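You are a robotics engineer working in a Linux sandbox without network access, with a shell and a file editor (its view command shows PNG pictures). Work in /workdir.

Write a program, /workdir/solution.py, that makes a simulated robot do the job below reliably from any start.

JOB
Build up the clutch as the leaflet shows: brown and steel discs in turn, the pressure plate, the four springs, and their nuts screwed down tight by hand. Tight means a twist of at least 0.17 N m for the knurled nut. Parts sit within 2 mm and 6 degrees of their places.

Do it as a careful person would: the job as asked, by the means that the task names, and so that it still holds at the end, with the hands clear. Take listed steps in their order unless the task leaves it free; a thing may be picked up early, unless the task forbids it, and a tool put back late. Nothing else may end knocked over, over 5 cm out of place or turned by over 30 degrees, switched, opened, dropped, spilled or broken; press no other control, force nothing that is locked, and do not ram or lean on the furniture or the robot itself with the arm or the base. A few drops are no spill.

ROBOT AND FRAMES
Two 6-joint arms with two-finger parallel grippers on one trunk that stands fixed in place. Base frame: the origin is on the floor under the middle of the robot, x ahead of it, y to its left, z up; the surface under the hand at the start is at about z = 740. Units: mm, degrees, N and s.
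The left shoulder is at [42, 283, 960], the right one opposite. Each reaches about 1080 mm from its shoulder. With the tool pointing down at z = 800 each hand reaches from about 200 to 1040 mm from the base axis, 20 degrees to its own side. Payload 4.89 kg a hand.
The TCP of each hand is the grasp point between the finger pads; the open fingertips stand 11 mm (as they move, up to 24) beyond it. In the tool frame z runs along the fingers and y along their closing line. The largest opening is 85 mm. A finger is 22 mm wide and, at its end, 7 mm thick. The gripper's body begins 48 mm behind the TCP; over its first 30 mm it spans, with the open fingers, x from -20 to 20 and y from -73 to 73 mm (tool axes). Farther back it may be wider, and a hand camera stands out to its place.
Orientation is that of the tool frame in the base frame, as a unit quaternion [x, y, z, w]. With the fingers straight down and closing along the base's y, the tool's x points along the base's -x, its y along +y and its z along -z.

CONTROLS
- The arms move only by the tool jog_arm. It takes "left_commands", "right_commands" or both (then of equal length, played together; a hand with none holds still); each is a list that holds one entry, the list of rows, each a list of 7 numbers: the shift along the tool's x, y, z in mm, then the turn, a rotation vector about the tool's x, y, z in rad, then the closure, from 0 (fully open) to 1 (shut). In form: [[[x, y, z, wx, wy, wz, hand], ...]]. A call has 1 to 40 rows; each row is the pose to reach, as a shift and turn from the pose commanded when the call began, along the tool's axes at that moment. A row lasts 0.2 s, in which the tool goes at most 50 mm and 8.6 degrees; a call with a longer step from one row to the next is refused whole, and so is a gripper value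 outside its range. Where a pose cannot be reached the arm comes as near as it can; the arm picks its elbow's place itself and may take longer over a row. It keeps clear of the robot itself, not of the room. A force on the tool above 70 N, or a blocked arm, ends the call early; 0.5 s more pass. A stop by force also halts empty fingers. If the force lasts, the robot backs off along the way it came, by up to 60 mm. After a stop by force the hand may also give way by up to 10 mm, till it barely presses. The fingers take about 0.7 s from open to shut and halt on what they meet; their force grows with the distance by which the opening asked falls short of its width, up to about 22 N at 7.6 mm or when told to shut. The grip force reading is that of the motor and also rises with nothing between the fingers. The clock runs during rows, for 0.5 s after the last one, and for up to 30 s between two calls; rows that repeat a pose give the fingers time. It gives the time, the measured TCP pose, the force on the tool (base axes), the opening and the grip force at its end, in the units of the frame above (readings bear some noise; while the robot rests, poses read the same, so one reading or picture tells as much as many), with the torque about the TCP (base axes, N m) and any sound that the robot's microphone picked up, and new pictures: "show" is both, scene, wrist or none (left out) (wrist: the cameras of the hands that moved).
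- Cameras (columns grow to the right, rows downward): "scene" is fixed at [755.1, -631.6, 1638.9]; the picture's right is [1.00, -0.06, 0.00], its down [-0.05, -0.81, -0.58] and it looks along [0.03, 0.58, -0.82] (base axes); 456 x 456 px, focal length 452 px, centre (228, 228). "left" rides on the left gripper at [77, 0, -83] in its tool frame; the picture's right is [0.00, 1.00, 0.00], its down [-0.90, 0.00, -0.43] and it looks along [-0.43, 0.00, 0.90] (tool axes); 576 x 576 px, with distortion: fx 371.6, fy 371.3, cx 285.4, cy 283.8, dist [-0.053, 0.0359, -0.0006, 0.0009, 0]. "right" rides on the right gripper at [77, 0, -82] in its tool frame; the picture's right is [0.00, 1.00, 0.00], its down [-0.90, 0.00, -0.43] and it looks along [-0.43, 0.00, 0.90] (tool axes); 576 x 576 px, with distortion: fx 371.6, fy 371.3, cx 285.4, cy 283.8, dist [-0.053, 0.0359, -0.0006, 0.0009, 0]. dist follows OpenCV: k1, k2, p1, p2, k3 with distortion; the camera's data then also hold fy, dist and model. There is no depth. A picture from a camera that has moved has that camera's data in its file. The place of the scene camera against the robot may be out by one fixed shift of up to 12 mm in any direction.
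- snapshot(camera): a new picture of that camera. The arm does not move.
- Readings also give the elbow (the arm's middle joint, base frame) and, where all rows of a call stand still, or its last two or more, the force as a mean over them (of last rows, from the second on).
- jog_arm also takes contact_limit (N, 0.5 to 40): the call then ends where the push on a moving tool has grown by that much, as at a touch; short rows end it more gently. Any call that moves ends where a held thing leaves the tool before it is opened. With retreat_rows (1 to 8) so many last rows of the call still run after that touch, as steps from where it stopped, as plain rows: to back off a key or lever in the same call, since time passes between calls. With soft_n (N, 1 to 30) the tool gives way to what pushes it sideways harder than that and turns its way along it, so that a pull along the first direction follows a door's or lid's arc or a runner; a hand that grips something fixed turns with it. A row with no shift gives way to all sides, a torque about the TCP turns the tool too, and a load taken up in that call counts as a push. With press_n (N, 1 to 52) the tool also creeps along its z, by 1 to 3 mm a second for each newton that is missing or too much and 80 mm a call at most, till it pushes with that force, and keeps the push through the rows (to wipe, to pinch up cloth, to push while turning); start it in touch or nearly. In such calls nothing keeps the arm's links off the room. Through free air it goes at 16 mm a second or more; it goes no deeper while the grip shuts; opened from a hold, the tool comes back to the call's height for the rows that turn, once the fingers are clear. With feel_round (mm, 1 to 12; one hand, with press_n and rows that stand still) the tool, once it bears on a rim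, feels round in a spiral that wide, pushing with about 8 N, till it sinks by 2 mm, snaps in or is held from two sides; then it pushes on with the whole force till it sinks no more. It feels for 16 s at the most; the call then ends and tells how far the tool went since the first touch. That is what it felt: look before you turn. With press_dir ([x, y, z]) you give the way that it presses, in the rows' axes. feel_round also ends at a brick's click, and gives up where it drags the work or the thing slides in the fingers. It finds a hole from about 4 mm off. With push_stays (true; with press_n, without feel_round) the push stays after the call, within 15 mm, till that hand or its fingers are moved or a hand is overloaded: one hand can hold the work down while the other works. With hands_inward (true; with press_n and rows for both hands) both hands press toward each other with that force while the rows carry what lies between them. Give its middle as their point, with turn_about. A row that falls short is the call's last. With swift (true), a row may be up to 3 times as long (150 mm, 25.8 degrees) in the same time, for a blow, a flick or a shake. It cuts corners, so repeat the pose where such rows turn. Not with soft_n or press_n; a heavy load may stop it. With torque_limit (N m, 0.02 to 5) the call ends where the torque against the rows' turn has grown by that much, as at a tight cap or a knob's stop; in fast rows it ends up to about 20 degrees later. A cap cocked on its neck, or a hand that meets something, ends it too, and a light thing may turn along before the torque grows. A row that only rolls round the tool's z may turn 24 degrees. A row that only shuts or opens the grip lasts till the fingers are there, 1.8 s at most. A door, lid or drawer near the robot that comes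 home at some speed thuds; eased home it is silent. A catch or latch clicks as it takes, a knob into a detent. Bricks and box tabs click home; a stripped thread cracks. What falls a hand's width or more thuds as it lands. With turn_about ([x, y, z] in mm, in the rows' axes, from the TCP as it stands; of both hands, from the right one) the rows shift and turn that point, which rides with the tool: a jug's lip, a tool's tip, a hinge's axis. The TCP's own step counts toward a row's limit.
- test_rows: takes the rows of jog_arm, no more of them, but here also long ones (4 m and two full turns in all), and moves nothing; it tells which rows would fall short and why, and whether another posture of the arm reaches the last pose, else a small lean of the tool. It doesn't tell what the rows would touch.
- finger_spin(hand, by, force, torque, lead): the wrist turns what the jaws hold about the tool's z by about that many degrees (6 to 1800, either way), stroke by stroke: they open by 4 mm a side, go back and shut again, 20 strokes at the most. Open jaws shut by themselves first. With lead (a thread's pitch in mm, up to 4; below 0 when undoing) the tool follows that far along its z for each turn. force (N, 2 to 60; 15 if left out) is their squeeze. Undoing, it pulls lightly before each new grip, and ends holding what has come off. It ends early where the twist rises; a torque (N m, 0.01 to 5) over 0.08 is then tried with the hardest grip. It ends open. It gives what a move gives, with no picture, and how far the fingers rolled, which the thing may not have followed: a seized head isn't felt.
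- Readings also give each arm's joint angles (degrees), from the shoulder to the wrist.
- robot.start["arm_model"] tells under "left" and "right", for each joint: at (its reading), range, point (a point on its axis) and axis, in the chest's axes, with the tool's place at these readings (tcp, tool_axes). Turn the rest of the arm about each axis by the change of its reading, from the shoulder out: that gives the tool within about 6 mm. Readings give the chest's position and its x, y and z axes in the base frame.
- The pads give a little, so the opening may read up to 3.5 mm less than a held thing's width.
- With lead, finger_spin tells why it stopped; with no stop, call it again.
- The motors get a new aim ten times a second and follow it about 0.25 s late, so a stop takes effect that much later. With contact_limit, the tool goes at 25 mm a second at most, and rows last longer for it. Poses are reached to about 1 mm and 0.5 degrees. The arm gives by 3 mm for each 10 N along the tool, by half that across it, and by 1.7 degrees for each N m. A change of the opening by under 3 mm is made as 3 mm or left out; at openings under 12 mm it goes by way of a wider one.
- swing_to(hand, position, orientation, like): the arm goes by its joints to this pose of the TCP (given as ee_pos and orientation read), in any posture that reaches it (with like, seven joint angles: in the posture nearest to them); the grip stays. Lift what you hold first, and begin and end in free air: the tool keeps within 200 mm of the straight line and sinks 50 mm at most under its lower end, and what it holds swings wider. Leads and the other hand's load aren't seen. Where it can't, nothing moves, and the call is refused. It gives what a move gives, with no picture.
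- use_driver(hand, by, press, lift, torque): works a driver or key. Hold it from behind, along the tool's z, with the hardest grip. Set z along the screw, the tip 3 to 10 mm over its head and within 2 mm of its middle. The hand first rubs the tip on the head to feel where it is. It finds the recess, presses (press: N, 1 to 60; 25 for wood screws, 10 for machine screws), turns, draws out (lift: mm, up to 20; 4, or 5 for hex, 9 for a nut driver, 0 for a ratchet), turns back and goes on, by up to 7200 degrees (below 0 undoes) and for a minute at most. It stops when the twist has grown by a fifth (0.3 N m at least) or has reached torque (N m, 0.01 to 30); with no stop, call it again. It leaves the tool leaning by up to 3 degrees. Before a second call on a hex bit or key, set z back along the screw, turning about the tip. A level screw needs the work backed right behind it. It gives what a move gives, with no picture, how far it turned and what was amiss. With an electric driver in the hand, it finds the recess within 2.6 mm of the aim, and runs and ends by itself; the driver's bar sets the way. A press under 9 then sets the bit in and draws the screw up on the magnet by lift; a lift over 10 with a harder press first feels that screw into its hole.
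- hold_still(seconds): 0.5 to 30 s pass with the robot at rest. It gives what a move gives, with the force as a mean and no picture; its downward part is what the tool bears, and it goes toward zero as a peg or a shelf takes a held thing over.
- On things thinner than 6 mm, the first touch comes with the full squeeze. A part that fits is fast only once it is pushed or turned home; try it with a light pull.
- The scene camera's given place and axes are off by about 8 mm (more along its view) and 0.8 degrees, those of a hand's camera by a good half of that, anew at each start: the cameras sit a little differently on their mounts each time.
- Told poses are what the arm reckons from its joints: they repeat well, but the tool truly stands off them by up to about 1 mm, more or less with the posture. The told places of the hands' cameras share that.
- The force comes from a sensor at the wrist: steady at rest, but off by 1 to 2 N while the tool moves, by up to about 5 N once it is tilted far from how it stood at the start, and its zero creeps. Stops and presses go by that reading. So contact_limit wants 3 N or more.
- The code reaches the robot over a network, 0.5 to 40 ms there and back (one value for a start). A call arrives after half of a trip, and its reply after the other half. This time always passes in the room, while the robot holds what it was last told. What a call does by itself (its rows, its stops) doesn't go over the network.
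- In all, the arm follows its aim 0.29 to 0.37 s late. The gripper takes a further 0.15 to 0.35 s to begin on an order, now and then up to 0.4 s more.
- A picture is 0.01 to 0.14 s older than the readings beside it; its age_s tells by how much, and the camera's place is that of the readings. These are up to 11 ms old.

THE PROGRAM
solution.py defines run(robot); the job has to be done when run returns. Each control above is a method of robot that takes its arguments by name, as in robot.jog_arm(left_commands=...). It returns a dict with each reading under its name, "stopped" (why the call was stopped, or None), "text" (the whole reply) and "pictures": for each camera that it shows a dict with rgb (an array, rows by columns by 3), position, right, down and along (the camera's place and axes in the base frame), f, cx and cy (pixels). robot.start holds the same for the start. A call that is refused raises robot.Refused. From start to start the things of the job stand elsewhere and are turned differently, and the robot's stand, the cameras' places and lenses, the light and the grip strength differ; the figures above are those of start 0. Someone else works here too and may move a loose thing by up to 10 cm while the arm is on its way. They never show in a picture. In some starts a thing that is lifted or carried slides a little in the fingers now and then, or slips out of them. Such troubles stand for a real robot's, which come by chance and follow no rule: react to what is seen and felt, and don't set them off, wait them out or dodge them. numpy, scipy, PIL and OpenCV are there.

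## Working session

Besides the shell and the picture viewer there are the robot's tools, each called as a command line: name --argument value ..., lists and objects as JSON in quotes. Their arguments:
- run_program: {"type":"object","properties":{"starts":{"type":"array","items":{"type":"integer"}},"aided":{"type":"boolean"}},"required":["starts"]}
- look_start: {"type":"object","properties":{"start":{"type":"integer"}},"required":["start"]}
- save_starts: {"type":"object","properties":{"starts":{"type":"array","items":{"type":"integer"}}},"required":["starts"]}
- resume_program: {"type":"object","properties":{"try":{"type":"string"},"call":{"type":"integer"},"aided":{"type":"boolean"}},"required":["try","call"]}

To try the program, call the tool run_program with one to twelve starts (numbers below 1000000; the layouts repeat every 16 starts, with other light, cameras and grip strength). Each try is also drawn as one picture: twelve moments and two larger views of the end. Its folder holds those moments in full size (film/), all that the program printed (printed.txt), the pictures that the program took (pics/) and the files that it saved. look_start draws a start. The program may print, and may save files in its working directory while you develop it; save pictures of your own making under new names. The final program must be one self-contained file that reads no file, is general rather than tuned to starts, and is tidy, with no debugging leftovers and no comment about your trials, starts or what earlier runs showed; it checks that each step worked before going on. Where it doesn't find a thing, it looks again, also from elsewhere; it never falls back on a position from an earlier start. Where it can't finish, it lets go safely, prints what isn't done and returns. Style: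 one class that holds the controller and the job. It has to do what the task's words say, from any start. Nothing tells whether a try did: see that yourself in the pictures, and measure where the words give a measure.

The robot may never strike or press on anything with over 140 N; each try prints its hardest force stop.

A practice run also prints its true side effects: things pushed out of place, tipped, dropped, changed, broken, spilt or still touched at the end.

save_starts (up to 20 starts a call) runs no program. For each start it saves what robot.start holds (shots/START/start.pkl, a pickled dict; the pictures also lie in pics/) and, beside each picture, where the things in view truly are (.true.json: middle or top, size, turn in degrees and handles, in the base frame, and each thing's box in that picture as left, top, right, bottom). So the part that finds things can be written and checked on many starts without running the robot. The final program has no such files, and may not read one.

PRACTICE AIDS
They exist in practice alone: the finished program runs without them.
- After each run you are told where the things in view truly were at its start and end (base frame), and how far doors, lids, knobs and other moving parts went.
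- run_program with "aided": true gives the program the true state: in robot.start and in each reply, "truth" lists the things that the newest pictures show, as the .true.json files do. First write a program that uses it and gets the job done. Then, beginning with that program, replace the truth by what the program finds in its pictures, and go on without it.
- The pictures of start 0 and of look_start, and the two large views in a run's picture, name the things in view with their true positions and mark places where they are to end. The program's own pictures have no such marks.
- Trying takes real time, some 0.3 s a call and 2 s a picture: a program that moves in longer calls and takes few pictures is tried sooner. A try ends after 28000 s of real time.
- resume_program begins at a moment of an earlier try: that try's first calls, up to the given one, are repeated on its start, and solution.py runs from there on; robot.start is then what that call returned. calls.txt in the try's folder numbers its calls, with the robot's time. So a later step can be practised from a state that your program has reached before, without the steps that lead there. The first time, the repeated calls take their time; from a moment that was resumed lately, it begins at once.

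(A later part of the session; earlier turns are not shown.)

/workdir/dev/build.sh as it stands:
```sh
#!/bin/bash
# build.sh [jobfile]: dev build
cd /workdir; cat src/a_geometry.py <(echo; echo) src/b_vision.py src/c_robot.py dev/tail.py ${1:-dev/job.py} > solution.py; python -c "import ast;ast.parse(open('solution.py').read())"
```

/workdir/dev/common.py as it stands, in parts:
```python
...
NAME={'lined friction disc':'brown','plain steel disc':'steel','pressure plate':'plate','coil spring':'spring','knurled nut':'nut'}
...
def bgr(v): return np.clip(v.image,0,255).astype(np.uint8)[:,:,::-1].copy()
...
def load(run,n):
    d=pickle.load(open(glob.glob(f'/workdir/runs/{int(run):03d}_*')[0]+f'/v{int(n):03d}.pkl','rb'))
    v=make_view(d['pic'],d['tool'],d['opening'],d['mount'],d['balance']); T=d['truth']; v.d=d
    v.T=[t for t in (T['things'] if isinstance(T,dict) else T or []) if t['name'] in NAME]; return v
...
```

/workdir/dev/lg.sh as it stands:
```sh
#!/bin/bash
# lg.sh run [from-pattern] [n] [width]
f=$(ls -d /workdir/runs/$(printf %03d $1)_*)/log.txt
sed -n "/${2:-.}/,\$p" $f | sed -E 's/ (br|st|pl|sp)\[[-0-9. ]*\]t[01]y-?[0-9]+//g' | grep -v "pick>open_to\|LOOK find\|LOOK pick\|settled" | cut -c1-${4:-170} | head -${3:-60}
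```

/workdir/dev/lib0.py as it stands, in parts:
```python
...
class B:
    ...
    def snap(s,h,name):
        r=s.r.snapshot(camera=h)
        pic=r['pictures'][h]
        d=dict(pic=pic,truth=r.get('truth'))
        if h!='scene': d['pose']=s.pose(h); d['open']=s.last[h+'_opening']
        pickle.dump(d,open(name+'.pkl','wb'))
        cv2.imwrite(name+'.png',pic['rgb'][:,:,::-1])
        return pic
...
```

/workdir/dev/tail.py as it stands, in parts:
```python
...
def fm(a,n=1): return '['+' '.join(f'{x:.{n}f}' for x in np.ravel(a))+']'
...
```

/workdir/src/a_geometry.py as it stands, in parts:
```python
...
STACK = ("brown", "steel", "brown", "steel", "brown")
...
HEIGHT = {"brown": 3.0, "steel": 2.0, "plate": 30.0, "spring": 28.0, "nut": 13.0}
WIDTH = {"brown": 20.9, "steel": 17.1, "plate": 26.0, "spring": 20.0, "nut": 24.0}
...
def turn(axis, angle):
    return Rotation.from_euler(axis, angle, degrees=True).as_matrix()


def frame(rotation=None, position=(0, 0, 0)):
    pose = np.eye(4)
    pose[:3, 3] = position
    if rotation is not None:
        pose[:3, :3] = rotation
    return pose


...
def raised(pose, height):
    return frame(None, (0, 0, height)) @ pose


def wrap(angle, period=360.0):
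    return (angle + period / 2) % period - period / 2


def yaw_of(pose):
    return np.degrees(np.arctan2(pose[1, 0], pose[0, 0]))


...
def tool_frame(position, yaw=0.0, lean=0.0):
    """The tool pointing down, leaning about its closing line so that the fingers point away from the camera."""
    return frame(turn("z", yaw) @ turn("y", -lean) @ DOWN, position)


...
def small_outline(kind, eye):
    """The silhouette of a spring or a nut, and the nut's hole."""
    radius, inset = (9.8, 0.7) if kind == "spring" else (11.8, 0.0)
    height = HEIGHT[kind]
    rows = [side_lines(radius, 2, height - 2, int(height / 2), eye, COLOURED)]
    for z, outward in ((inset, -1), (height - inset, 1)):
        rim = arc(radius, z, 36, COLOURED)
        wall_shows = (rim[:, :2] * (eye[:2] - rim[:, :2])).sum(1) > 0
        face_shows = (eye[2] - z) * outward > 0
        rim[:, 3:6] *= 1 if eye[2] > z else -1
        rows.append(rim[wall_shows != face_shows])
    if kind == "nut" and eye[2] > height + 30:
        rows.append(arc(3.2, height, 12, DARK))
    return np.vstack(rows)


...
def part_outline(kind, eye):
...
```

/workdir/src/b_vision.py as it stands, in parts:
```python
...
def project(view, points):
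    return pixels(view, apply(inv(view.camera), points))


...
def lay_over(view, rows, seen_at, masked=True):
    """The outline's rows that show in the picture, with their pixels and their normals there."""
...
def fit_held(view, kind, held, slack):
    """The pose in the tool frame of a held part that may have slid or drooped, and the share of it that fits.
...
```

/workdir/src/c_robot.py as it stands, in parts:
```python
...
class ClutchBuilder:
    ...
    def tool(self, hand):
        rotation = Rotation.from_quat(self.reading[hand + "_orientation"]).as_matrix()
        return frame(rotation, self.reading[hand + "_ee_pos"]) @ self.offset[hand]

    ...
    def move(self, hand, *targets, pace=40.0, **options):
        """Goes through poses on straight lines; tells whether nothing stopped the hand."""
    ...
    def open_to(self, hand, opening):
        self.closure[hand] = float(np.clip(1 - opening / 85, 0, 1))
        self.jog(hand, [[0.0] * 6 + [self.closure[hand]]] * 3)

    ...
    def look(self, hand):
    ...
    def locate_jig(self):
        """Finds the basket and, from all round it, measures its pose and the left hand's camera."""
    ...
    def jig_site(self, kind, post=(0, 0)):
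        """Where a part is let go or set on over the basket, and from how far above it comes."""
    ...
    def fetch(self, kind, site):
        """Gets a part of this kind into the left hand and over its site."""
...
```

```bash
cd /workdir; dev/lg.sh 12 ^jig 70 220
```

```text
jig [880.01 49.48 739.67] 0.07 offset [-0.00 0.02 0.00]
things pl[970 -370] sp[844 -338] nu[767 -341] nu[684 -320] br[935 423] br[942 -151] br[757 246] st[935 246] st[758 424] sp[816 -207] sp[754 -102] sp[714 -130] nu[781 -161] nu[664 -103]
== MARK 22 fetch nut
29 fetch>pick>move l 8 {'contact_limit': 5} t57 [778.0 -159.1 766.8] F [0.9 0.3 0.1] M [-0.03 0.14 -0.02] op 40.1 0.0 
31 fetch>pick>move l 5  t60 [778.2 -159.0 811.7] F [0.2 0.4 -0.5] M [-0.07 0.03 -0.02] op 24.0 38.0 
32 LOOK in_hand l 
   in_hand nut 0.87 change [-1.8 -0.0 2.7] [-0.4 -0.7 0.0] est-true [2.3 -0.9 -2.4] tilt 0.8/0 yaw 3.0
34 LOOK in_hand l nu[21.0 -23.5 136.3]t1y7
   in_hand nut 0.87 change [0.0 -0.0 -0.1] [0.0 0.1 -0.0] est-true [2.8 -1.0 -2.5] tilt 0.1/1 yaw 3.0
35 fetch>carry>move l 6 {'contact_limit': 6} t66 [899.8 26.9 881.4] F [0.4 0.3 -0.1] M [-0.04 0.05 0.00] op 24.0 37.4 
36 LOOK in_hand l nu[23.0 -23.5 121.3]t1y7
   in_hand nut 0.90 change [0.0 -0.0 -0.0] [-0.0 -0.0 -0.0] est-true [2.1 -0.9 -2.7] tilt 0.1/1 yaw 3.0
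37 screw_nut>move l 9 {'contact_limit': 4} t68 [900.6 26.5 873.2] F [0.5 -0.1 0.9] M [-0.04 0.04 0.00] op 24.0 37.5 stopped in row 9 (left hand): the force on the tool changed 
38 screw_nut l 4 {'press_n': 4} t70 [901.2 26.0 871.0] F [2.0 0.3 2.0] M [-0.09 0.02 -0.02] op 23.5 37.6 
39 LOOK screw_nut l nu[25.0 -24.5 110.3]t0y10
40 screw_nut l 0 {'by': 1800, 'lead': 1.0, 'force': 15, 'torque': 0.27} t136 [901.7 24.8 870.8] F [0.7 0.2 -0.3] M [-0.04 0.09 -0.02] op 35.5 0.0  fingers rolled: 870.0 strokes: 8
41 LOOK screw_nut l nu[25.0 -24.5 108.3]t0y-3
42 screw_nut l 0 {'by': 1800, 'lead': 1.0, 'force': 15, 'torque': 0.27} t199 [901.8 26.1 870.8] F [0.8 0.4 0.4] M [-0.05 0.12 -0.02] op 35.3 0.0  fingers rolled: 900.0 strokes: 6
43 LOOK screw_nut l nu[25.0 -24.5 105.3]t0y-1
44 screw_nut l 0 {'by': 1800, 'lead': 1.0, 'force': 15, 'torque': 0.27} t228 [898.5 27.7 875.8] F [0.9 0.3 0.2] M [-0.03 0.13 -0.03] op 0.0 30.7 the grip shut on nothing fingers rolled: 127.0 strokes: 2
45 LOOK screw_nut l nu[25.0 -24.5 105.3]t0y-2
46 screw_nut>move l 4  t229 [899.1 27.7 910.3] F [1.2 0.6 -0.2] M [-0.09 0.18 -0.05] op 0.0 30.5 
47 LOOK screw_nut l nu[25.0 -24.5 105.3]t0y-2
== MARK 47 fetch nut
54 fetch>pick>move l 8 {'contact_limit': 5} t242 [663.1 -101.7 766.5] F [0.7 0.1 0.4] M [-0.01 0.09 0.00] op 40.3 0.0 
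56 fetch>pick>move l 5  t246 [662.9 -101.7 811.5] F [0.8 0.3 -0.4] M [-0.04 0.10 -0.03] op 24.0 37.0 
57 LOOK in_hand l 
   in_hand nut 0.85 change [-1.5 -0.1 1.6] [-0.5 -0.2 -0.0] est-true [1.8 -1.4 -2.3] tilt 0.5/0 yaw 13.0
59 LOOK in_hand l nu[23.0 25.5 135.3]t0y-3 nu[25.0 -24.5 105.3]t0y-2
   in_hand nut 0.88 change [-0.0 0.0 0.1] [-0.0 -0.0 -0.0] est-true [1.8 -0.9 -2.0] tilt 0.5/0 yaw 13.1
60 fetch>carry>move l 6 {'contact_limit': 6} t252 [901.6 75.0 879.9] F [0.8 0.3 0.3] M [-0.03 0.12 0.00] op 24.0 37.8 
61 LOOK in_hand l nu[23.0 25.5 120.3]t1y-3 nu[25.0 -24.5 105.3]t0y-2
   in_hand nut 0.88 change [-0.1 0.0 0.0] [-0.1 -0.1 -0.0] est-true [1.8 -0.9 -2.1] tilt 0.3/1 yaw 13.1
62 screw_nut>move l 9 {'contact_limit': 4} t254 [902.8 75.0 870.2] F [1.5 0.4 0.9] M [-0.07 0.11 -0.02] op 24.0 37.6 stopped in row 9 (left hand): the force on the tool changed 
63 screw_nut l 4 {'press_n': 4} t256 [902.8 75.0 870.2] F [0.6 0.4 4.3] M [-0.08 0.11 -0.03] op 24.0 38.0 
64 LOOK screw_nut l nu[25.0 24.5 110.3]t0y-1 nu[25.0 -24.5 105.3]t0y-2
65 screw_nut l 0 {'by': 1800, 'lead': 1.0, 'force': 15, 'torque': 0.27} t321 [904.2 74.8 867.3] F [0.6 0.3 0.2] M [-0.04 0.09 0.00] op 35.5 0.0  fingers rolled: 1040.0 strokes: 7
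66 LOOK screw_nut l nu[25.0 24.5 107.3]t0y12 nu[25.0 -24.5 105.3]t0y-2
67 screw_nut l 0 {'by': 1800, 'lead': 1.0, 'force': 15, 'torque': 0.27} t385 [904.4 73.7 865.2] F [0.9 0.4 0.5] M [-0.05 0.14 0.00] op 35.5 0.0  fingers rolled: 900.0 strokes: 6
68 LOOK screw_nut l nu[25.0 24.5 105.3]t0y11 nu[25.0 -24.5 105.3]t0y-2
69 screw_nut l 0 {'by': 1800, 'lead': 1.0, 'force': 15, 'torque': 0.27} t421 [902.9 74.7 864.6] F [1.1 0.4 0.2] M [-0.05 0.17 -0.01] op 35.5 0.0 the twist at the wrist rose to the torque asked for fingers rolled: 231.0 s
70 LOOK screw_nut l nu[25.0 24.5 104.3]t0y6 nu[25.0 -24.5 105.3]t0y-2
71 screw_nut>move l 4  t423 [903.5 74.8 899.6] F [0.7 0.4 0.1] M [-0.05 0.12 -0.02] op 35.5 0.1 
72 LOOK screw_nut l nu[25.0 24.5 104.3]t0y6 nu[25.0 -24.5 105.3]t0y-2
== MARK 72 end
```

```bash
cd /workdir; ls -l --time-style=full-iso runs/012_start1/{v003,v022,v039,v041,v072}.pkl runs/012_start1/{film.png,solution.py} solution.py runs/010_start0/{v130,v325}.pkl | awk '{print $7,$9}'; du -sh runs; df -h /workdir | tail -1; grep "^69 " runs/012_start1/log.txt | cut -c170-
```

```text
13:00:27.799386680 runs/010_start0/v130.pkl
13:08:08.650168878 runs/010_start0/v325.pkl
00:00:00.000000000 runs/012_start1/film.png
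13:25:04.954237708 runs/012_start1/solution.py
13:25:15.146119496 runs/012_start1/v003.pkl
13:25:59.384545609 runs/012_start1/v022.pkl
13:26:37.848633194 runs/012_start1/v039.pkl
13:27:45.435211647 runs/012_start1/v041.pkl
13:34:35.446108165 runs/012_start1/v072.pkl
13:23:27.807802720 solution.py
421M	runs
/dev/vda        252G  1.9G   80G   3% /
ose to the torque asked for fingers rolled: 231.0 strokes: 4
```

```bash
cd /workdir; python - <<'E'
exec(open('dev/common.py').read())
tiles=[]
for run,n,kind in ((11,335,'nut'),(12,57,'nut'),(12,61,'nut'),(10,240,'spring')):
    v=load(run,n)
    t=min([t for t in v.T if NAME[t['name']]==kind],key=lambda t:norm(np.array(t['centre'])-v.tool[:3,3]))
    P=frame(None,np.array(t['centre'])-(0,0,HEIGHT[kind]/2)); held,sh=fit_held(v,kind,inv(v.tool)@P,1.0); Q=v.tool@held
    c=project(v,t['centre']).astype(int); sc=3
    im=cv2.resize(bgr(v),None,fx=sc,fy=sc,interpolation=cv2.INTER_CUBIC)
    rows=part_outline(kind,(inv(Q)@v.camera)[:3,3]); r,sp,nn=lay_over(v,rows,inv(v.camera)@Q,False)
    for p in sp: cv2.circle(im,tuple(np.round((p+.5)*sc*16-8).astype(int)),14,(255,0,0),-1,cv2.LINE_AA,4)
    tiles.append(im[(c[1]-65)*sc:(c[1]+65)*sc,(c[0]-55)*sc:(c[0]+55)*sc])
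cv2.imwrite('view/v.png',np.hstack(tiles))
E
```

```text
(no output)
```

View /workdir/view/v.png

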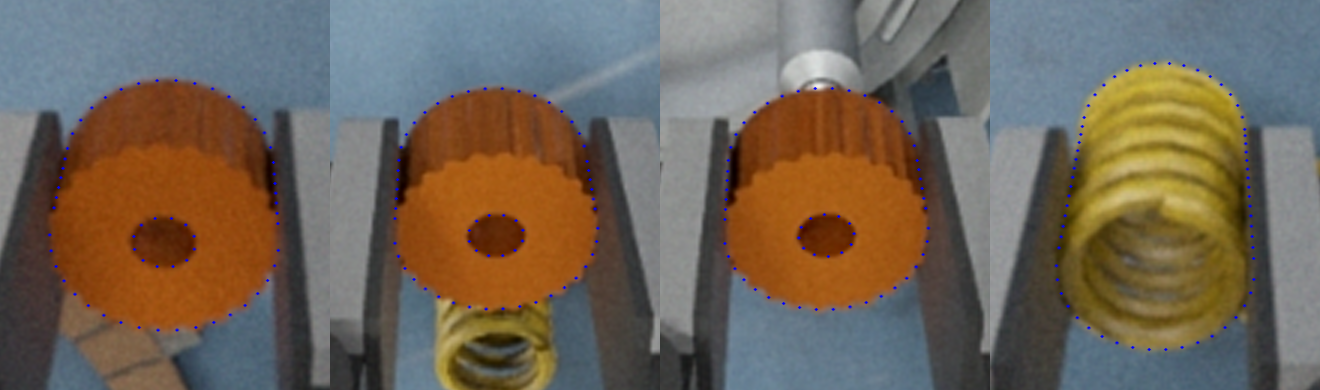

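```bash
cd /workdir; sed -i 's/radius, inset = (9.8, 0.7) if kind == "spring" else (11.8, 0.0)/radius, inset = (9.65, 0.7) if kind == "spring" else (11.55, 0.0)/' src/a_geometry.py; cat > dev/job.py <<'E'
def job(b):
    b.locate_jig()
E
dev/build.sh
```

```text
(no output)
```

run_program --starts '[5,9,10,15]' --aided true

```text
start 5: the program ran to its end; ended at 42 s after 22 calls; force stops 0; side effects: none; picture: runs/013_start5/film.png
truly, at the start (base frame, mm): lined friction disc middle [758.0, 247.0, 754.0], turned -82.0 degrees; plain steel disc middle [758.0, 425.0, 753.0], turned -70.0 degrees; lined friction disc middle [936.0, -147.0, 754.0], turned -101.0 degrees; plain steel disc middle [936.0, 247.0, 753.0], turned -86.0 degrees; lined friction disc middle [936.0, 425.0, 754.0], turned -73.0 degrees; pressure plate middle [933.0, -377.0, 755.0], turned -177.0 degrees; coil spring middle [658.0, -47.0, 754.0], turned 135.0 degrees; coil spring middle [789.0, -190.0, 754.0], turned 87.0 degrees; coil spring middle [772.0, -280.0, 754.0], turned 56.0 degrees; coil spring middle [775.0, -396.0, 754.0], turned -138.0 degrees; knurled nut middle [772.0, -100.0, 746.0], turned -137.0 degrees; knurled nut middle [740.0, -163.0, 746.0], turned 148.0 degrees; knurled nut middle [672.0, -307.0, 746.0], turned 118.0 degrees; knurled nut middle [707.0, -397.0, 746.0], turned 92.0 degrees
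truly, at the end (base frame, mm): lined friction disc middle [758.0, 247.0, 754.0], turned -82.0 degrees; plain steel disc middle [758.0, 425.0, 753.0], turned -70.0 degrees; lined friction disc middle [936.0, -147.0, 754.0], turned -101.0 degrees; plain steel disc middle [936.0, 247.0, 753.0], turned -86.0 degrees; lined friction disc middle [936.0, 425.0, 754.0], turned -73.0 degrees; pressure plate middle [933.0, -377.0, 755.0], turned -177.0 degrees; coil spring middle [658.0, -47.0, 754.0], turned 135.0 degrees; coil spring middle [789.0, -190.0, 754.0], turned 87.0 degrees; coil spring middle [772.0, -280.0, 754.0], turned 56.0 degrees; coil spring middle [775.0, -396.0, 754.0], turned -138.0 degrees; knurled nut middle [772.0, -100.0, 746.0], turned -137.0 degrees; knurled nut middle [740.0, -163.0, 746.0], turned 148.0 degrees; knurled nut middle [672.0, -307.0, 746.0], turned 118.0 degrees; knurled nut middle [707.0, -397.0, 746.0], turned 92.0 degrees; leaflet middle [1206.0, 61.0, 873.0], turned -84.0 degrees

start 9: the program ran to its end; ended at 45 s after 24 calls; force stops 0; side effects: none; picture: runs/013_start9/film.png
truly, at the start (base frame, mm): lined friction disc middle [758.0, 297.0, 754.0], turned -82.0 degrees; plain steel disc middle [758.0, 475.0, 753.0], turned -70.0 degrees; lined friction disc middle [965.0, -94.0, 753.0], turned -99.0 degrees; plain steel disc middle [936.0, 297.0, 753.0], turned -86.0 degrees; lined friction disc middle [945.0, 477.0, 754.0], turned -75.0 degrees; pressure plate middle [989.0, -299.0, 755.0], turned -60.0 degrees; coil spring middle [802.0, 5.0, 754.0], turned 121.0 degrees; coil spring middle [821.0, -139.0, 754.0], turned -81.0 degrees; coil spring middle [781.0, -96.0, 754.0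], turned 42.0 degrees; coil spring middle [773.0, -173.0, 754.0], turned 102.0 degrees; knurled nut middle [676.0, 9.0, 746.0], turned 80.0 degrees; knurled nut middle [733.0, -186.0, 746.0], turned -8.0 degrees; knurled nut middle [736.0, -276.0, 746.0], turned 52.0 degrees; knurled nut middle [663.0, -321.0, 746.0], turned 54.0 degrees
truly, at the end (base frame, mm): lined friction disc middle [758.0, 297.0, 754.0], turned -82.0 degrees; plain steel disc middle [758.0, 475.0, 753.0], turned -70.0 degrees; lined friction disc middle [965.0, -94.0, 753.0], turned -99.0 degrees; plain steel disc middle [936.0, 297.0, 753.0], turned -86.0 degrees; lined friction disc middle [945.0, 477.0, 754.0], turned -75.0 degrees; pressure plate middle [989.0, -299.0, 755.0], turned -60.0 degrees; coil spring middle [802.0, 5.0, 754.0], turned 121.0 degrees; coil spring middle [821.0, -139.0, 754.0], turned -81.0 degrees; coil spring middle [781.0, -96.0, 754.0], turned 42.0 degrees; coil spring middle [773.0, -173.0, 754.0], turned 102.0 degrees; knurled nut middle [676.0, 9.0, 746.0], turned 80.0 degrees; knurled nut middle [733.0, -186.0, 746.0], turned -8.0 degrees; knurled nut middle [736.0, -276.0, 746.0], turned 52.0 degrees; knurled nut middle [663.0, -321.0, 746.0], turned 54.0 degrees; leaflet middle [1231.0, 127.0, 873.0], turned -78.0 degrees

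start 10: the program ran to its end; ended at 43 s after 22 calls; force stops 0; side effects: none; picture: runs/013_start10/film.png
truly, at the start (base frame, mm): lined friction disc middle [758.0, 297.0, 754.0], turned -82.0 degrees; plain steel disc middle [729.0, 480.0, 752.0], turned -71.0 degrees; lined friction disc middle [936.0, -97.0, 754.0], turned -101.0 degrees; plain steel disc middle [936.0, 297.0, 753.0], turned -86.0 degrees; lined friction disc middle [936.0, 475.0, 754.0], turned -73.0 degrees; pressure plate middle [925.0, -405.0, 755.0], turned -38.0 degrees; coil spring middle [800.0, -59.0, 754.0], turned -108.0 degrees; coil spring middle [779.0, -113.0, 754.0], turned 14.0 degrees; coil spring middle [818.0, -174.0, 754.0], turned -25.0 degrees; coil spring middle [939.0, -232.0, 754.0], turned -12.0 degrees; knurled nut middle [723.0, 66.0, 746.0], turned -76.0 degrees; knurled nut middle [689.0, 17.0, 746.0], turned 104.0 degrees; knurled nut middle [704.0, -110.0, 746.0], turned -175.0 degrees; knurled nut middle [725.0, -263.0, 746.0], turned -70.0 degrees
truly, at the end (base frame, mm): lined friction disc middle [758.0, 297.0, 754.0], turned -82.0 degrees; plain steel disc middle [729.0, 480.0, 752.0], turned -71.0 degrees; lined friction disc middle [936.0, -97.0, 754.0], turned -101.0 degrees; plain steel disc middle [936.0, 297.0, 753.0], turned -86.0 degrees; lined friction disc middle [936.0, 475.0, 754.0], turned -73.0 degrees; pressure plate middle [925.0, -405.0, 755.0], turned -38.0 degrees; coil spring middle [800.0, -59.0, 754.0], turned -108.0 degrees; coil spring middle [779.0, -113.0, 754.0], turned 14.0 degrees; coil spring middle [818.0, -174.0, 754.0], turned -25.0 degrees; coil spring middle [939.0, -232.0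, 754.0], turned -12.0 degrees; knurled nut middle [723.0, 66.0, 746.0], turned -76.0 degrees; knurled nut middle [689.0, 17.0, 746.0], turned 104.0 degrees; knurled nut middle [704.0, -110.0, 746.0], turned -175.0 degrees; knurled nut middle [725.0, -263.0, 746.0], turned -70.0 degrees; leaflet middle [1187.0, 6.0, 873.0], turned -82.0 degrees

start 15: the program ran to its end; ended at 39 s after 22 calls; force stops 0; side effects: none; picture: runs/013_start15/film.png
truly, at the start (base frame, mm): lined friction disc middle [681.0, 396.0, 749.0], turned -84.0 degrees; plain steel disc middle [708.0, 575.0, 753.0], turned -70.0 degrees; lined friction disc middle [886.0, 3.0, 754.0], turned -101.0 degrees; plain steel disc middle [886.0, 397.0, 753.0], turned -86.0 degrees; lined friction disc middle [886.0, 575.0, 754.0], turned -73.0 degrees; pressure plate middle [972.0, -181.0, 755.0], turned -90.0 degrees; coil spring middle [731.0, 121.0, 754.0], turned -62.0 degrees; coil spring middle [693.0, 12.0, 754.0], turned 14.0 degrees; coil spring middle [751.0, -113.0, 754.0], turned 82.0 degrees; coil spring middle [907.0, -281.0, 754.0], turned 52.0 degrees; knurled nut middle [638.0, 83.0, 746.0], turned -178.0 degrees; knurled nut middle [768.0, 5.0, 746.0], turned 69.0 degrees; knurled nut middle [750.0, -42.0, 746.0], turned 80.0 degrees; knurled nut middle [642.0, -224.0, 746.0], turned 128.0 degrees
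truly, at the end (base frame, mm): lined friction disc middle [681.0, 396.0, 749.0], turned -84.0 degrees; plain steel disc middle [708.0, 575.0, 753.0], turned -70.0 degrees; lined friction disc middle [886.0, 3.0, 754.0], turned -101.0 degrees; plain steel disc middle [886.0, 397.0, 753.0], turned -86.0 degrees; lined friction disc middle [886.0, 575.0, 754.0], turned -73.0 degrees; pressure plate middle [972.0, -181.0, 755.0], turned -90.0 degrees; coil spring middle [731.0, 121.0, 754.0], turned -62.0 degrees; coil spring middle [693.0, 12.0, 754.0], turned 14.0 degrees; coil spring middle [751.0, -113.0, 754.0], turned 82.0 degrees; knurled nut middle [638.0, 83.0, 746.0], turned -178.0 degrees; knurled nut middle [768.0, 5.0, 746.0], turned 69.0 degrees; knurled nut middle [750.0, -42.0, 746.0], turned 80.0 degrees; knurled nut middle [642.0, -224.0, 746.0], turned 128.0 degrees; leaflet middle [1154.0, 202.0, 873.0], turned -102.0 degrees
```

```bash
cd /workdir; for r in runs/01[3-6]*; do echo $r $(ls -l --time-style=full-iso $r/v003.pkl $r/state* | awk '{print substr($7,1,8)}'); grep "^jig\|^things" $r/log.txt | cut -c1-250; done
```

```text
runs/013_start10 13:38:08 13:37:11
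jig [880.17 100.05 740.27] 0.07 offset [-0.21 0.00 0.00]
things pl[927 -406] st[729 480] nu[1378 613] br[758 297] br[938 478] br[937 -96] st[936 298] sp[940 -232] sp[819 -173] sp[801 -59] sp[780 -112] nu[727 -263] nu[724 67] nu[705 -109] nu[690 17]
runs/013_start15 13:38:05 13:37:13
jig [830.07 199.23 740.15] -0.03 offset [-0.06 0.03 0.00]
things br[886 575] st[708 575] br[885 3] br[681 395] st[886 397] pl[973 -181] sp[907 -281] sp[751 -113] sp[731 121] sp[693 12] nu[768 5] nu[750 -42] nu[642 -225] nu[638 83]
runs/013_start5 13:38:11 13:37:16
jig [880.26 49.55 740.00] 0.06 offset [0.02 -0.03 0.00]
things pl[934 -378] sp[775 -397] nu[708 -397] nu[672 -307] br[935 425] br[936 -147] br[758 247] st[758 425] st[936 247] sp[790 -190] sp[773 -279] sp[658 -47] nu[772 -100] nu[741 -163]
runs/013_start9 13:38:11 13:37:11
jig [879.80 99.44 739.32] 0.06 offset [0.03 0.15 0.00]
things nu[661 -314] st[757 474] br[946 478] br[758 297] br[966 -94] st[936 297] pl[992 -299] sp[822 -139] sp[803 5] sp[782 -96] sp[774 -172] nu[737 -276] nu[734 -186] nu[677 8]
```

```bash
cd /workdir; cat > dev/job.py <<'E'
def which(b):
    for i in range(16):
        if norm(np.subtract(pickle.load(open(f'/workdir/shots/{i}/start.pkl','rb'))['left_ee_pos'],b.robot.start['left_ee_pos']))<1.5: return i
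def job(b):
    plan={2:[(0,0,2.5),(0,0,3),(0,0,5),(0,0,6)],3:[(2,0,0),(0,2,0),(0,-3.5,0),(3.5,0,0)],4:[(0,0,15)],6:[(0,0,0),(0,0,15)],7:[(5,5,8)],8:[(0,0,0),(-5,5,8)]}[which(b)]
    b.locate_jig()
    for kind,(dx,dy,dw) in zip(STACK,plan):
        site=b.jig_site(kind); E=b.jig@frame(turn('z',dw),(dx,dy,1.5 if dx or dw else 0))@inv(b.jig); site.seats=[E@s for s in site.seats]; site.cost=lambda g:0 if abs(wrap(yaw_of(g)-dw,90))<10 else np.inf
        b.fetch(kind,site); b.open_to('left',WIDTH[kind]+14); b.move('left',raised(b.tool('left'),50),pace=15); b.open_to('left',85)
        b.move('left',tool_frame(b.jig[:3,3]+(-20,10,160),-25)); b.look('left')
        T=[t for t in b.robot.snap['truth'] if t['name'] in NAME and norm(np.subtract(t['centre'][:2],b.jig[:2,3]))<40]
        t=max(T,key=lambda t:t['centre'][2]); print(b.robot.n,kind,dx,dy,dw,fm(np.array(t['centre'])-b.jig[:3,3]),t['tilt'],wrap(t['yaw'],30))
        if t['tilt']>1 or t['centre'][2]>799: break
E
python - <<'E'
import pickle
d=pickle.load(open('/workdir/runs/012_start1/v072.pkl','rb')); print(type(d['truth']))
E
dev/build.sh
```

```text
<class 'list'>
```

run_program --starts '[2,3,4,6,7,8]' --aided true

```text
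start 2: the program ran to its end; ended at 76 s after 43 calls; force stops 0; side effects: none; picture: runs/014_start2/film.png
truly, at the start (base frame, mm): lined friction disc middle [708.0, 297.0, 754.0], turned -82.0 degrees; plain steel disc middle [680.0, 481.0, 752.0], turned -70.0 degrees; lined friction disc middle [883.0, -103.0, 754.0], turned -102.0 degrees; plain steel disc middle [886.0, 297.0, 753.0], turned -86.0 degrees; lined friction disc middle [886.0, 475.0, 754.0], turned -73.0 degrees; pressure plate middle [875.0, -420.0, 755.0], turned 119.0 degrees; coil spring middle [710.0, 90.0, 754.0], turned -102.0 degrees; coil spring middle [629.0, -21.0, 754.0], turned -142.0 degrees; coil spring middle [708.0, -78.0, 754.0], turned 37.0 degrees; coil spring middle [809.0, -257.0, 754.0], turned -126.0 degrees; knurled nut middle [737.0, -174.0, 746.0], turned 65.0 degrees; knurled nut middle [637.0, -205.0, 746.0], turned -14.0 degrees; knurled nut middle [661.0, -159.0, 746.0], turned -96.0 degrees; knurled nut middle [750.0, -231.0, 746.0], turned 16.0 degrees
truly, at the end (base frame, mm): lined friction disc middle [708.0, 297.0, 754.0], turned -82.0 degrees; plain steel disc middle [680.0, 481.0, 752.0], turned -70.0 degrees; lined friction disc middle [883.0, -103.0, 754.0], turned -102.0 degrees; plain steel disc middle [886.0, 297.0, 753.0], turned -86.0 degrees; lined friction disc middle [830.0, 100.0, 811.0], turned -87.0 degrees; pressure plate middle [875.0, -420.0, 755.0], turned 119.0 degrees; coil spring middle [710.0, 90.0, 754.0], turned -102.0 degrees; coil spring middle [629.0, -21.0, 754.0], turned -142.0 degrees; coil spring middle [708.0, -78.0, 754.0], turned 37.0 degrees; coil spring middle [809.0, -257.0, 754.0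], turned -126.0 degrees; knurled nut middle [737.0, -174.0, 746.0], turned 65.0 degrees; knurled nut middle [637.0, -205.0, 746.0], turned -14.0 degrees; knurled nut middle [661.0, -159.0, 746.0], turned -96.0 degrees; knurled nut middle [750.0, -231.0, 746.0], turned 16.0 degrees; leaflet middle [1163.0, 155.0, 873.0], turned -93.0 degrees
43 brown 0 0 2.5 [0.4 0.5 71.6] 0 3.0

start 3: the program ran to its end; ended at 139 s after 87 calls; force stops 0; side effects: none; picture: runs/014_start3/film.png
truly, at the start (base frame, mm): lined friction disc middle [708.0, 247.0, 754.0], turned -82.0 degrees; plain steel disc middle [708.0, 425.0, 753.0], turned -70.0 degrees; lined friction disc middle [886.0, -147.0, 754.0], turned -101.0 degrees; plain steel disc middle [886.0, 247.0, 753.0], turned -86.0 degrees; lined friction disc middle [925.0, 463.0, 750.0], turned -69.0 degrees; pressure plate middle [885.0, -384.0, 755.0], turned -22.0 degrees; coil spring middle [632.0, -62.0, 754.0], turned -137.0 degrees; coil spring middle [627.0, -139.0, 754.0], turned 70.0 degrees; coil spring middle [715.0, -214.0, 754.0], turned 53.0 degrees; coil spring middle [733.0, -412.0, 754.0], turned 123.0 degrees; knurled nut middle [705.0, -152.0, 746.0], turned -80.0 degrees; knurled nut middle [605.0, -190.0, 746.0], turned 105.0 degrees; knurled nut middle [748.0, -323.0, 746.0], turned -37.0 degrees; knurled nut middle [619.0, -373.0, 746.0], turned -119.0 degrees
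truly, at the end (base frame, mm): lined friction disc middle [831.0, 46.0, 811.0], turned -90.0 degrees; plain steel disc middle [708.0, 425.0, 753.0], turned -70.0 degrees; lined friction disc middle [886.0, -147.0, 754.0], turned -101.0 degrees; plain steel disc middle [830.0, 50.0, 790.0], turned 1.0 degrees; lined friction disc middle [830.0, 49.0, 788.0], turned -90.0 degrees; pressure plate middle [885.0, -384.0, 755.0], turned -22.0 degrees; coil spring middle [632.0, -62.0, 754.0], turned -137.0 degrees; coil spring middle [627.0, -139.0, 754.0], turned 70.0 degrees; coil spring middle [715.0, -214.0, 754.0], turned 53.0 degrees; coil spring middle [733.0, -412.0, 754.0], turned 123.0 degrees; knurled nut middle [705.0, -152.0, 746.0], turned -80.0 degrees; knurled nut middle [605.0, -190.0, 746.0], turned 105.0 degrees; knurled nut middle [748.0, -323.0, 746.0], turned -37.0 degrees; knurled nut middle [619.0, -373.0, 746.0], turned -119.0 degrees; leaflet middle [1111.0, -72.0, 873.0], turned -94.0 degrees
40 brown 2 0 0 [0.2 -1.2 47.7] 0 0.0
63 steel 0 2 0 [0.2 -0.2 49.7] 0 1.0
87 brown 0 -3.5 0 [1.2 -4.2 70.7] 0 0.0

start 4: the program ran to its end; ended at 71 s after 41 calls; force stops 0; side effects: none; picture: runs/014_start4/film.png
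truly, at the start (base frame, mm): lined friction disc middle [758.0, 347.0, 754.0], turned -82.0 degrees; plain steel disc middle [758.0, 530.0, 753.0], turned -70.0 degrees; lined friction disc middle [942.0, -52.0, 754.0], turned -104.0 degrees; plain steel disc middle [936.0, 347.0, 753.0], turned -86.0 degrees; lined friction disc middle [936.0, 525.0, 754.0], turned -73.0 degrees; pressure plate middle [969.0, -337.0, 755.0], turned -175.0 degrees; coil spring middle [799.0, 15.0, 754.0], turned -173.0 degrees; coil spring middle [779.0, -91.0, 754.0], turned -36.0 degrees; coil spring middle [740.0, -208.0, 754.0], turned -166.0 degrees; coil spring middle [778.0, -309.0, 754.0], turned -163.0 degrees; knurled nut middle [718.0, 143.0, 746.0], turned 119.0 degrees; knurled nut middle [755.0, -17.0, 746.0], turned -66.0 degrees; knurled nut middle [809.0, -191.0, 746.0], turned 76.0 degrees; knurled nut middle [734.0, -150.0, 746.0], turned -29.0 degrees
truly, at the end (base frame, mm): lined friction disc middle [758.0, 347.0, 754.0], turned -82.0 degrees; plain steel disc middle [758.0, 530.0, 753.0], turned -70.0 degrees; lined friction disc middle [942.0, -52.0, 754.0], turned -104.0 degrees; plain steel disc middle [936.0, 347.0, 753.0], turned -86.0 degrees; lined friction disc middle [880.0, 150.0, 811.0], turned -75.0 degrees; pressure plate middle [969.0, -337.0, 755.0], turned -175.0 degrees; coil spring middle [799.0, 15.0, 754.0], turned -173.0 degrees; coil spring middle [779.0, -91.0, 754.0], turned -36.0 degrees; coil spring middle [740.0, -208.0, 754.0], turned -166.0 degrees; coil spring middle [778.0, -309.0, 754.0], turned -163.0 degrees; knurled nut middle [718.0, 143.0, 746.0], turned 119.0 degrees; knurled nut middle [755.0, -17.0, 746.0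], turned -66.0 degrees; knurled nut middle [809.0, -191.0, 746.0], turned 76.0 degrees; knurled nut middle [734.0, -150.0, 746.0], turned -29.0 degrees; leaflet middle [1264.0, 113.0, 873.0], turned -75.0 degrees
41 brown 0 0 15 [-0.2 0.4 70.8] 0 -15.0

start 6: the program ran to its end; ended at 109 s after 64 calls; force stops 0; side effects: none; picture: runs/014_start6/film.png
truly, at the start (base frame, mm): lined friction disc middle [708.0, 297.0, 754.0], turned -82.0 degrees; plain steel disc middle [708.0, 475.0, 753.0], turned -70.0 degrees; lined friction disc middle [886.0, -97.0, 754.0], turned -101.0 degrees; plain steel disc middle [886.0, 297.0, 753.0], turned -86.0 degrees; lined friction disc middle [886.0, 475.0, 754.0], turned -73.0 degrees; pressure plate middle [920.0, -287.0, 755.0], turned 99.0 degrees; coil spring middle [657.0, 22.0, 754.0], turned -96.0 degrees; coil spring middle [768.0, -63.0, 754.0], turned -14.0 degrees; coil spring middle [648.0, -100.0, 754.0], turned 68.0 degrees; coil spring middle [748.0, -248.0, 754.0], turned 173.0 degrees; knurled nut middle [722.0, -36.0, 746.0], turned 165.0 degrees; knurled nut middle [660.0, -32.0, 746.0], turned 159.0 degrees; knurled nut middle [796.0, -229.0, 746.0], turned 46.0 degrees; knurled nut middle [795.0, -371.0, 746.0], turned 22.0 degrees
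truly, at the end (base frame, mm): lined friction disc middle [708.0, 297.0, 754.0], turned -82.0 degrees; plain steel disc middle [708.0, 475.0, 753.0], turned -70.0 degrees; lined friction disc middle [886.0, -97.0, 754.0], turned -101.0 degrees; plain steel disc middle [830.0, 100.0, 805.0], turned 15.0 degrees; lined friction disc middle [830.0, 100.0, 788.0], turned -90.0 degrees; pressure plate middle [920.0, -287.0, 755.0], turned 99.0 degrees; coil spring middle [657.0, 22.0, 754.0], turned -96.0 degrees; coil spring middle [768.0, -63.0, 754.0], turned -14.0 degrees; coil spring middle [648.0, -100.0, 754.0], turned 68.0 degrees; coil spring middle [748.0, -248.0, 754.0], turned 173.0 degrees; knurled nut middle [722.0, -36.0, 746.0], turned 165.0 degrees; knurled nut middle [660.0, -32.0, 746.0], turned 159.0 degrees; knurled nut middle [796.0, -229.0, 746.0], turned 46.0 degrees; knurled nut middle [795.0, -371.0, 746.0], turned 22.0 degrees; leaflet middle [1156.0, 129.0, 873.0], turned -73.0 degrees
45 brown 0 0 0 [-1.0 -0.0 47.0] 0 0.0
64 steel 0 0 15 [-1.0 -0.0 64.0] 0 -15.0

start 7: the program ran to its end; ended at 76 s after 45 calls; force stops 0; side effects: none; picture: runs/014_start7/film.png
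truly, at the start (base frame, mm): lined friction disc middle [758.0, 297.0, 754.0], turned -82.0 degrees; plain steel disc middle [758.0, 475.0, 753.0], turned -70.0 degrees; lined friction disc middle [936.0, -97.0, 754.0], turned -101.0 degrees; plain steel disc middle [936.0, 297.0, 753.0], turned -86.0 degrees; lined friction disc middle [936.0, 475.0, 754.0], turned -73.0 degrees; pressure plate middle [906.0, -362.0, 755.0], turned -80.0 degrees; coil spring middle [815.0, -5.0, 754.0], turned -103.0 degrees; coil spring middle [686.0, -78.0, 754.0], turned 125.0 degrees; coil spring middle [885.0, -257.0, 754.0], turned 169.0 degrees; coil spring middle [682.0, -290.0, 754.0], turned -178.0 degrees; knurled nut middle [780.0, 76.0, 746.0], turned -89.0 degrees; knurled nut middle [662.0, -7.0, 746.0], turned -139.0 degrees; knurled nut middle [767.0, -150.0, 746.0], turned -81.0 degrees; knurled nut middle [755.0, -247.0, 746.0], turned -6.0 degrees
truly, at the end (base frame, mm): lined friction disc middle [758.0, 297.0, 754.0], turned -82.0 degrees; plain steel disc middle [758.0, 475.0, 753.0], turned -70.0 degrees; lined friction disc middle [936.0, -97.0, 754.0], turned -101.0 degrees; plain steel disc middle [936.0, 297.0, 753.0], turned -86.0 degrees; lined friction disc middle [885.0, 105.0, 811.0], turned -82.0 degrees; pressure plate middle [906.0, -362.0, 755.0], turned -80.0 degrees; coil spring middle [815.0, -5.0, 754.0], turned -103.0 degrees; coil spring middle [686.0, -78.0, 754.0], turned 125.0 degrees; coil spring middle [682.0, -290.0, 754.0], turned -178.0 degrees; knurled nut middle [780.0, 76.0, 746.0], turned -89.0 degrees; knurled nut middle [662.0, -7.0, 746.0], turned -139.0 degrees; knurled nut middle [767.0, -150.0, 746.0], turned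 -81.0 degrees; knurled nut middle [755.0, -247.0, 746.0], turned -6.0 degrees; leaflet middle [1172.0, 129.0, 873.0], turned -96.0 degrees
45 brown 5 5 8 [5.1 4.9 71.1] 0 8.0

start 8: the program ran to its end; ended at 111 s after 68 calls; force stops 0; side effects: none; picture: runs/014_start8/film.png
truly, at the start (base frame, mm): lined friction disc middle [708.0, 247.0, 754.0], turned -82.0 degrees; plain steel disc middle [708.0, 425.0, 753.0], turned -70.0 degrees; lined friction disc middle [880.0, -146.0, 754.0], turned -106.0 degrees; plain steel disc middle [886.0, 247.0, 753.0], turned -86.0 degrees; lined friction disc middle [886.0, 425.0, 754.0], turned -73.0 degrees; pressure plate middle [985.0, -345.0, 755.0], turned -79.0 degrees; coil spring middle [652.0, 2.0, 754.0], turned -27.0 degrees; coil spring middle [696.0, -59.0, 754.0], turned -33.0 degrees; coil spring middle [807.0, -304.0, 754.0], turned -66.0 degrees; coil spring middle [721.0, -285.0, 754.0], turned 51.0 degrees; knurled nut middle [680.0, -192.0, 746.0], turned -139.0 degrees; knurled nut middle [761.0, -106.0, 746.0], turned -85.0 degrees; knurled nut middle [622.0, -163.0, 746.0], turned -173.0 degrees; knurled nut middle [860.0, -408.0, 746.0], turned 4.0 degrees
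truly, at the end (base frame, mm): lined friction disc middle [708.0, 247.0, 754.0], turned -82.0 degrees; plain steel disc middle [708.0, 425.0, 753.0], turned -70.0 degrees; lined friction disc middle [880.0, -146.0, 754.0], turned -106.0 degrees; plain steel disc middle [825.0, 56.0, 809.0], turned 8.0 degrees; lined friction disc middle [830.0, 49.0, 788.0], turned -90.0 degrees; pressure plate middle [985.0, -345.0, 755.0], turned -79.0 degrees; coil spring middle [652.0, 2.0, 754.0], turned -27.0 degrees; coil spring middle [696.0, -59.0, 754.0], turned -33.0 degrees; coil spring middle [721.0, -285.0, 754.0], turned 51.0 degrees; knurled nut middle [680.0, -192.0, 746.0], turned -139.0 degrees; knurled nut middle [761.0, -106.0, 746.0], turned -85.0 degrees; knurled nut middle [622.0, -163.0, 746.0], turned -173.0 degrees; knurled nut middle [860.0, -408.0, 746.0], turned 4.0 degrees; leaflet middle [1195.0, -20.0, 873.0], turned -98.0 degrees
45 brown 0 0 0 [0.0 -0.9 48.5] 0 0.0
68 steel -5 5 8 [-5.0 6.1 69.5] 4 8.0
```

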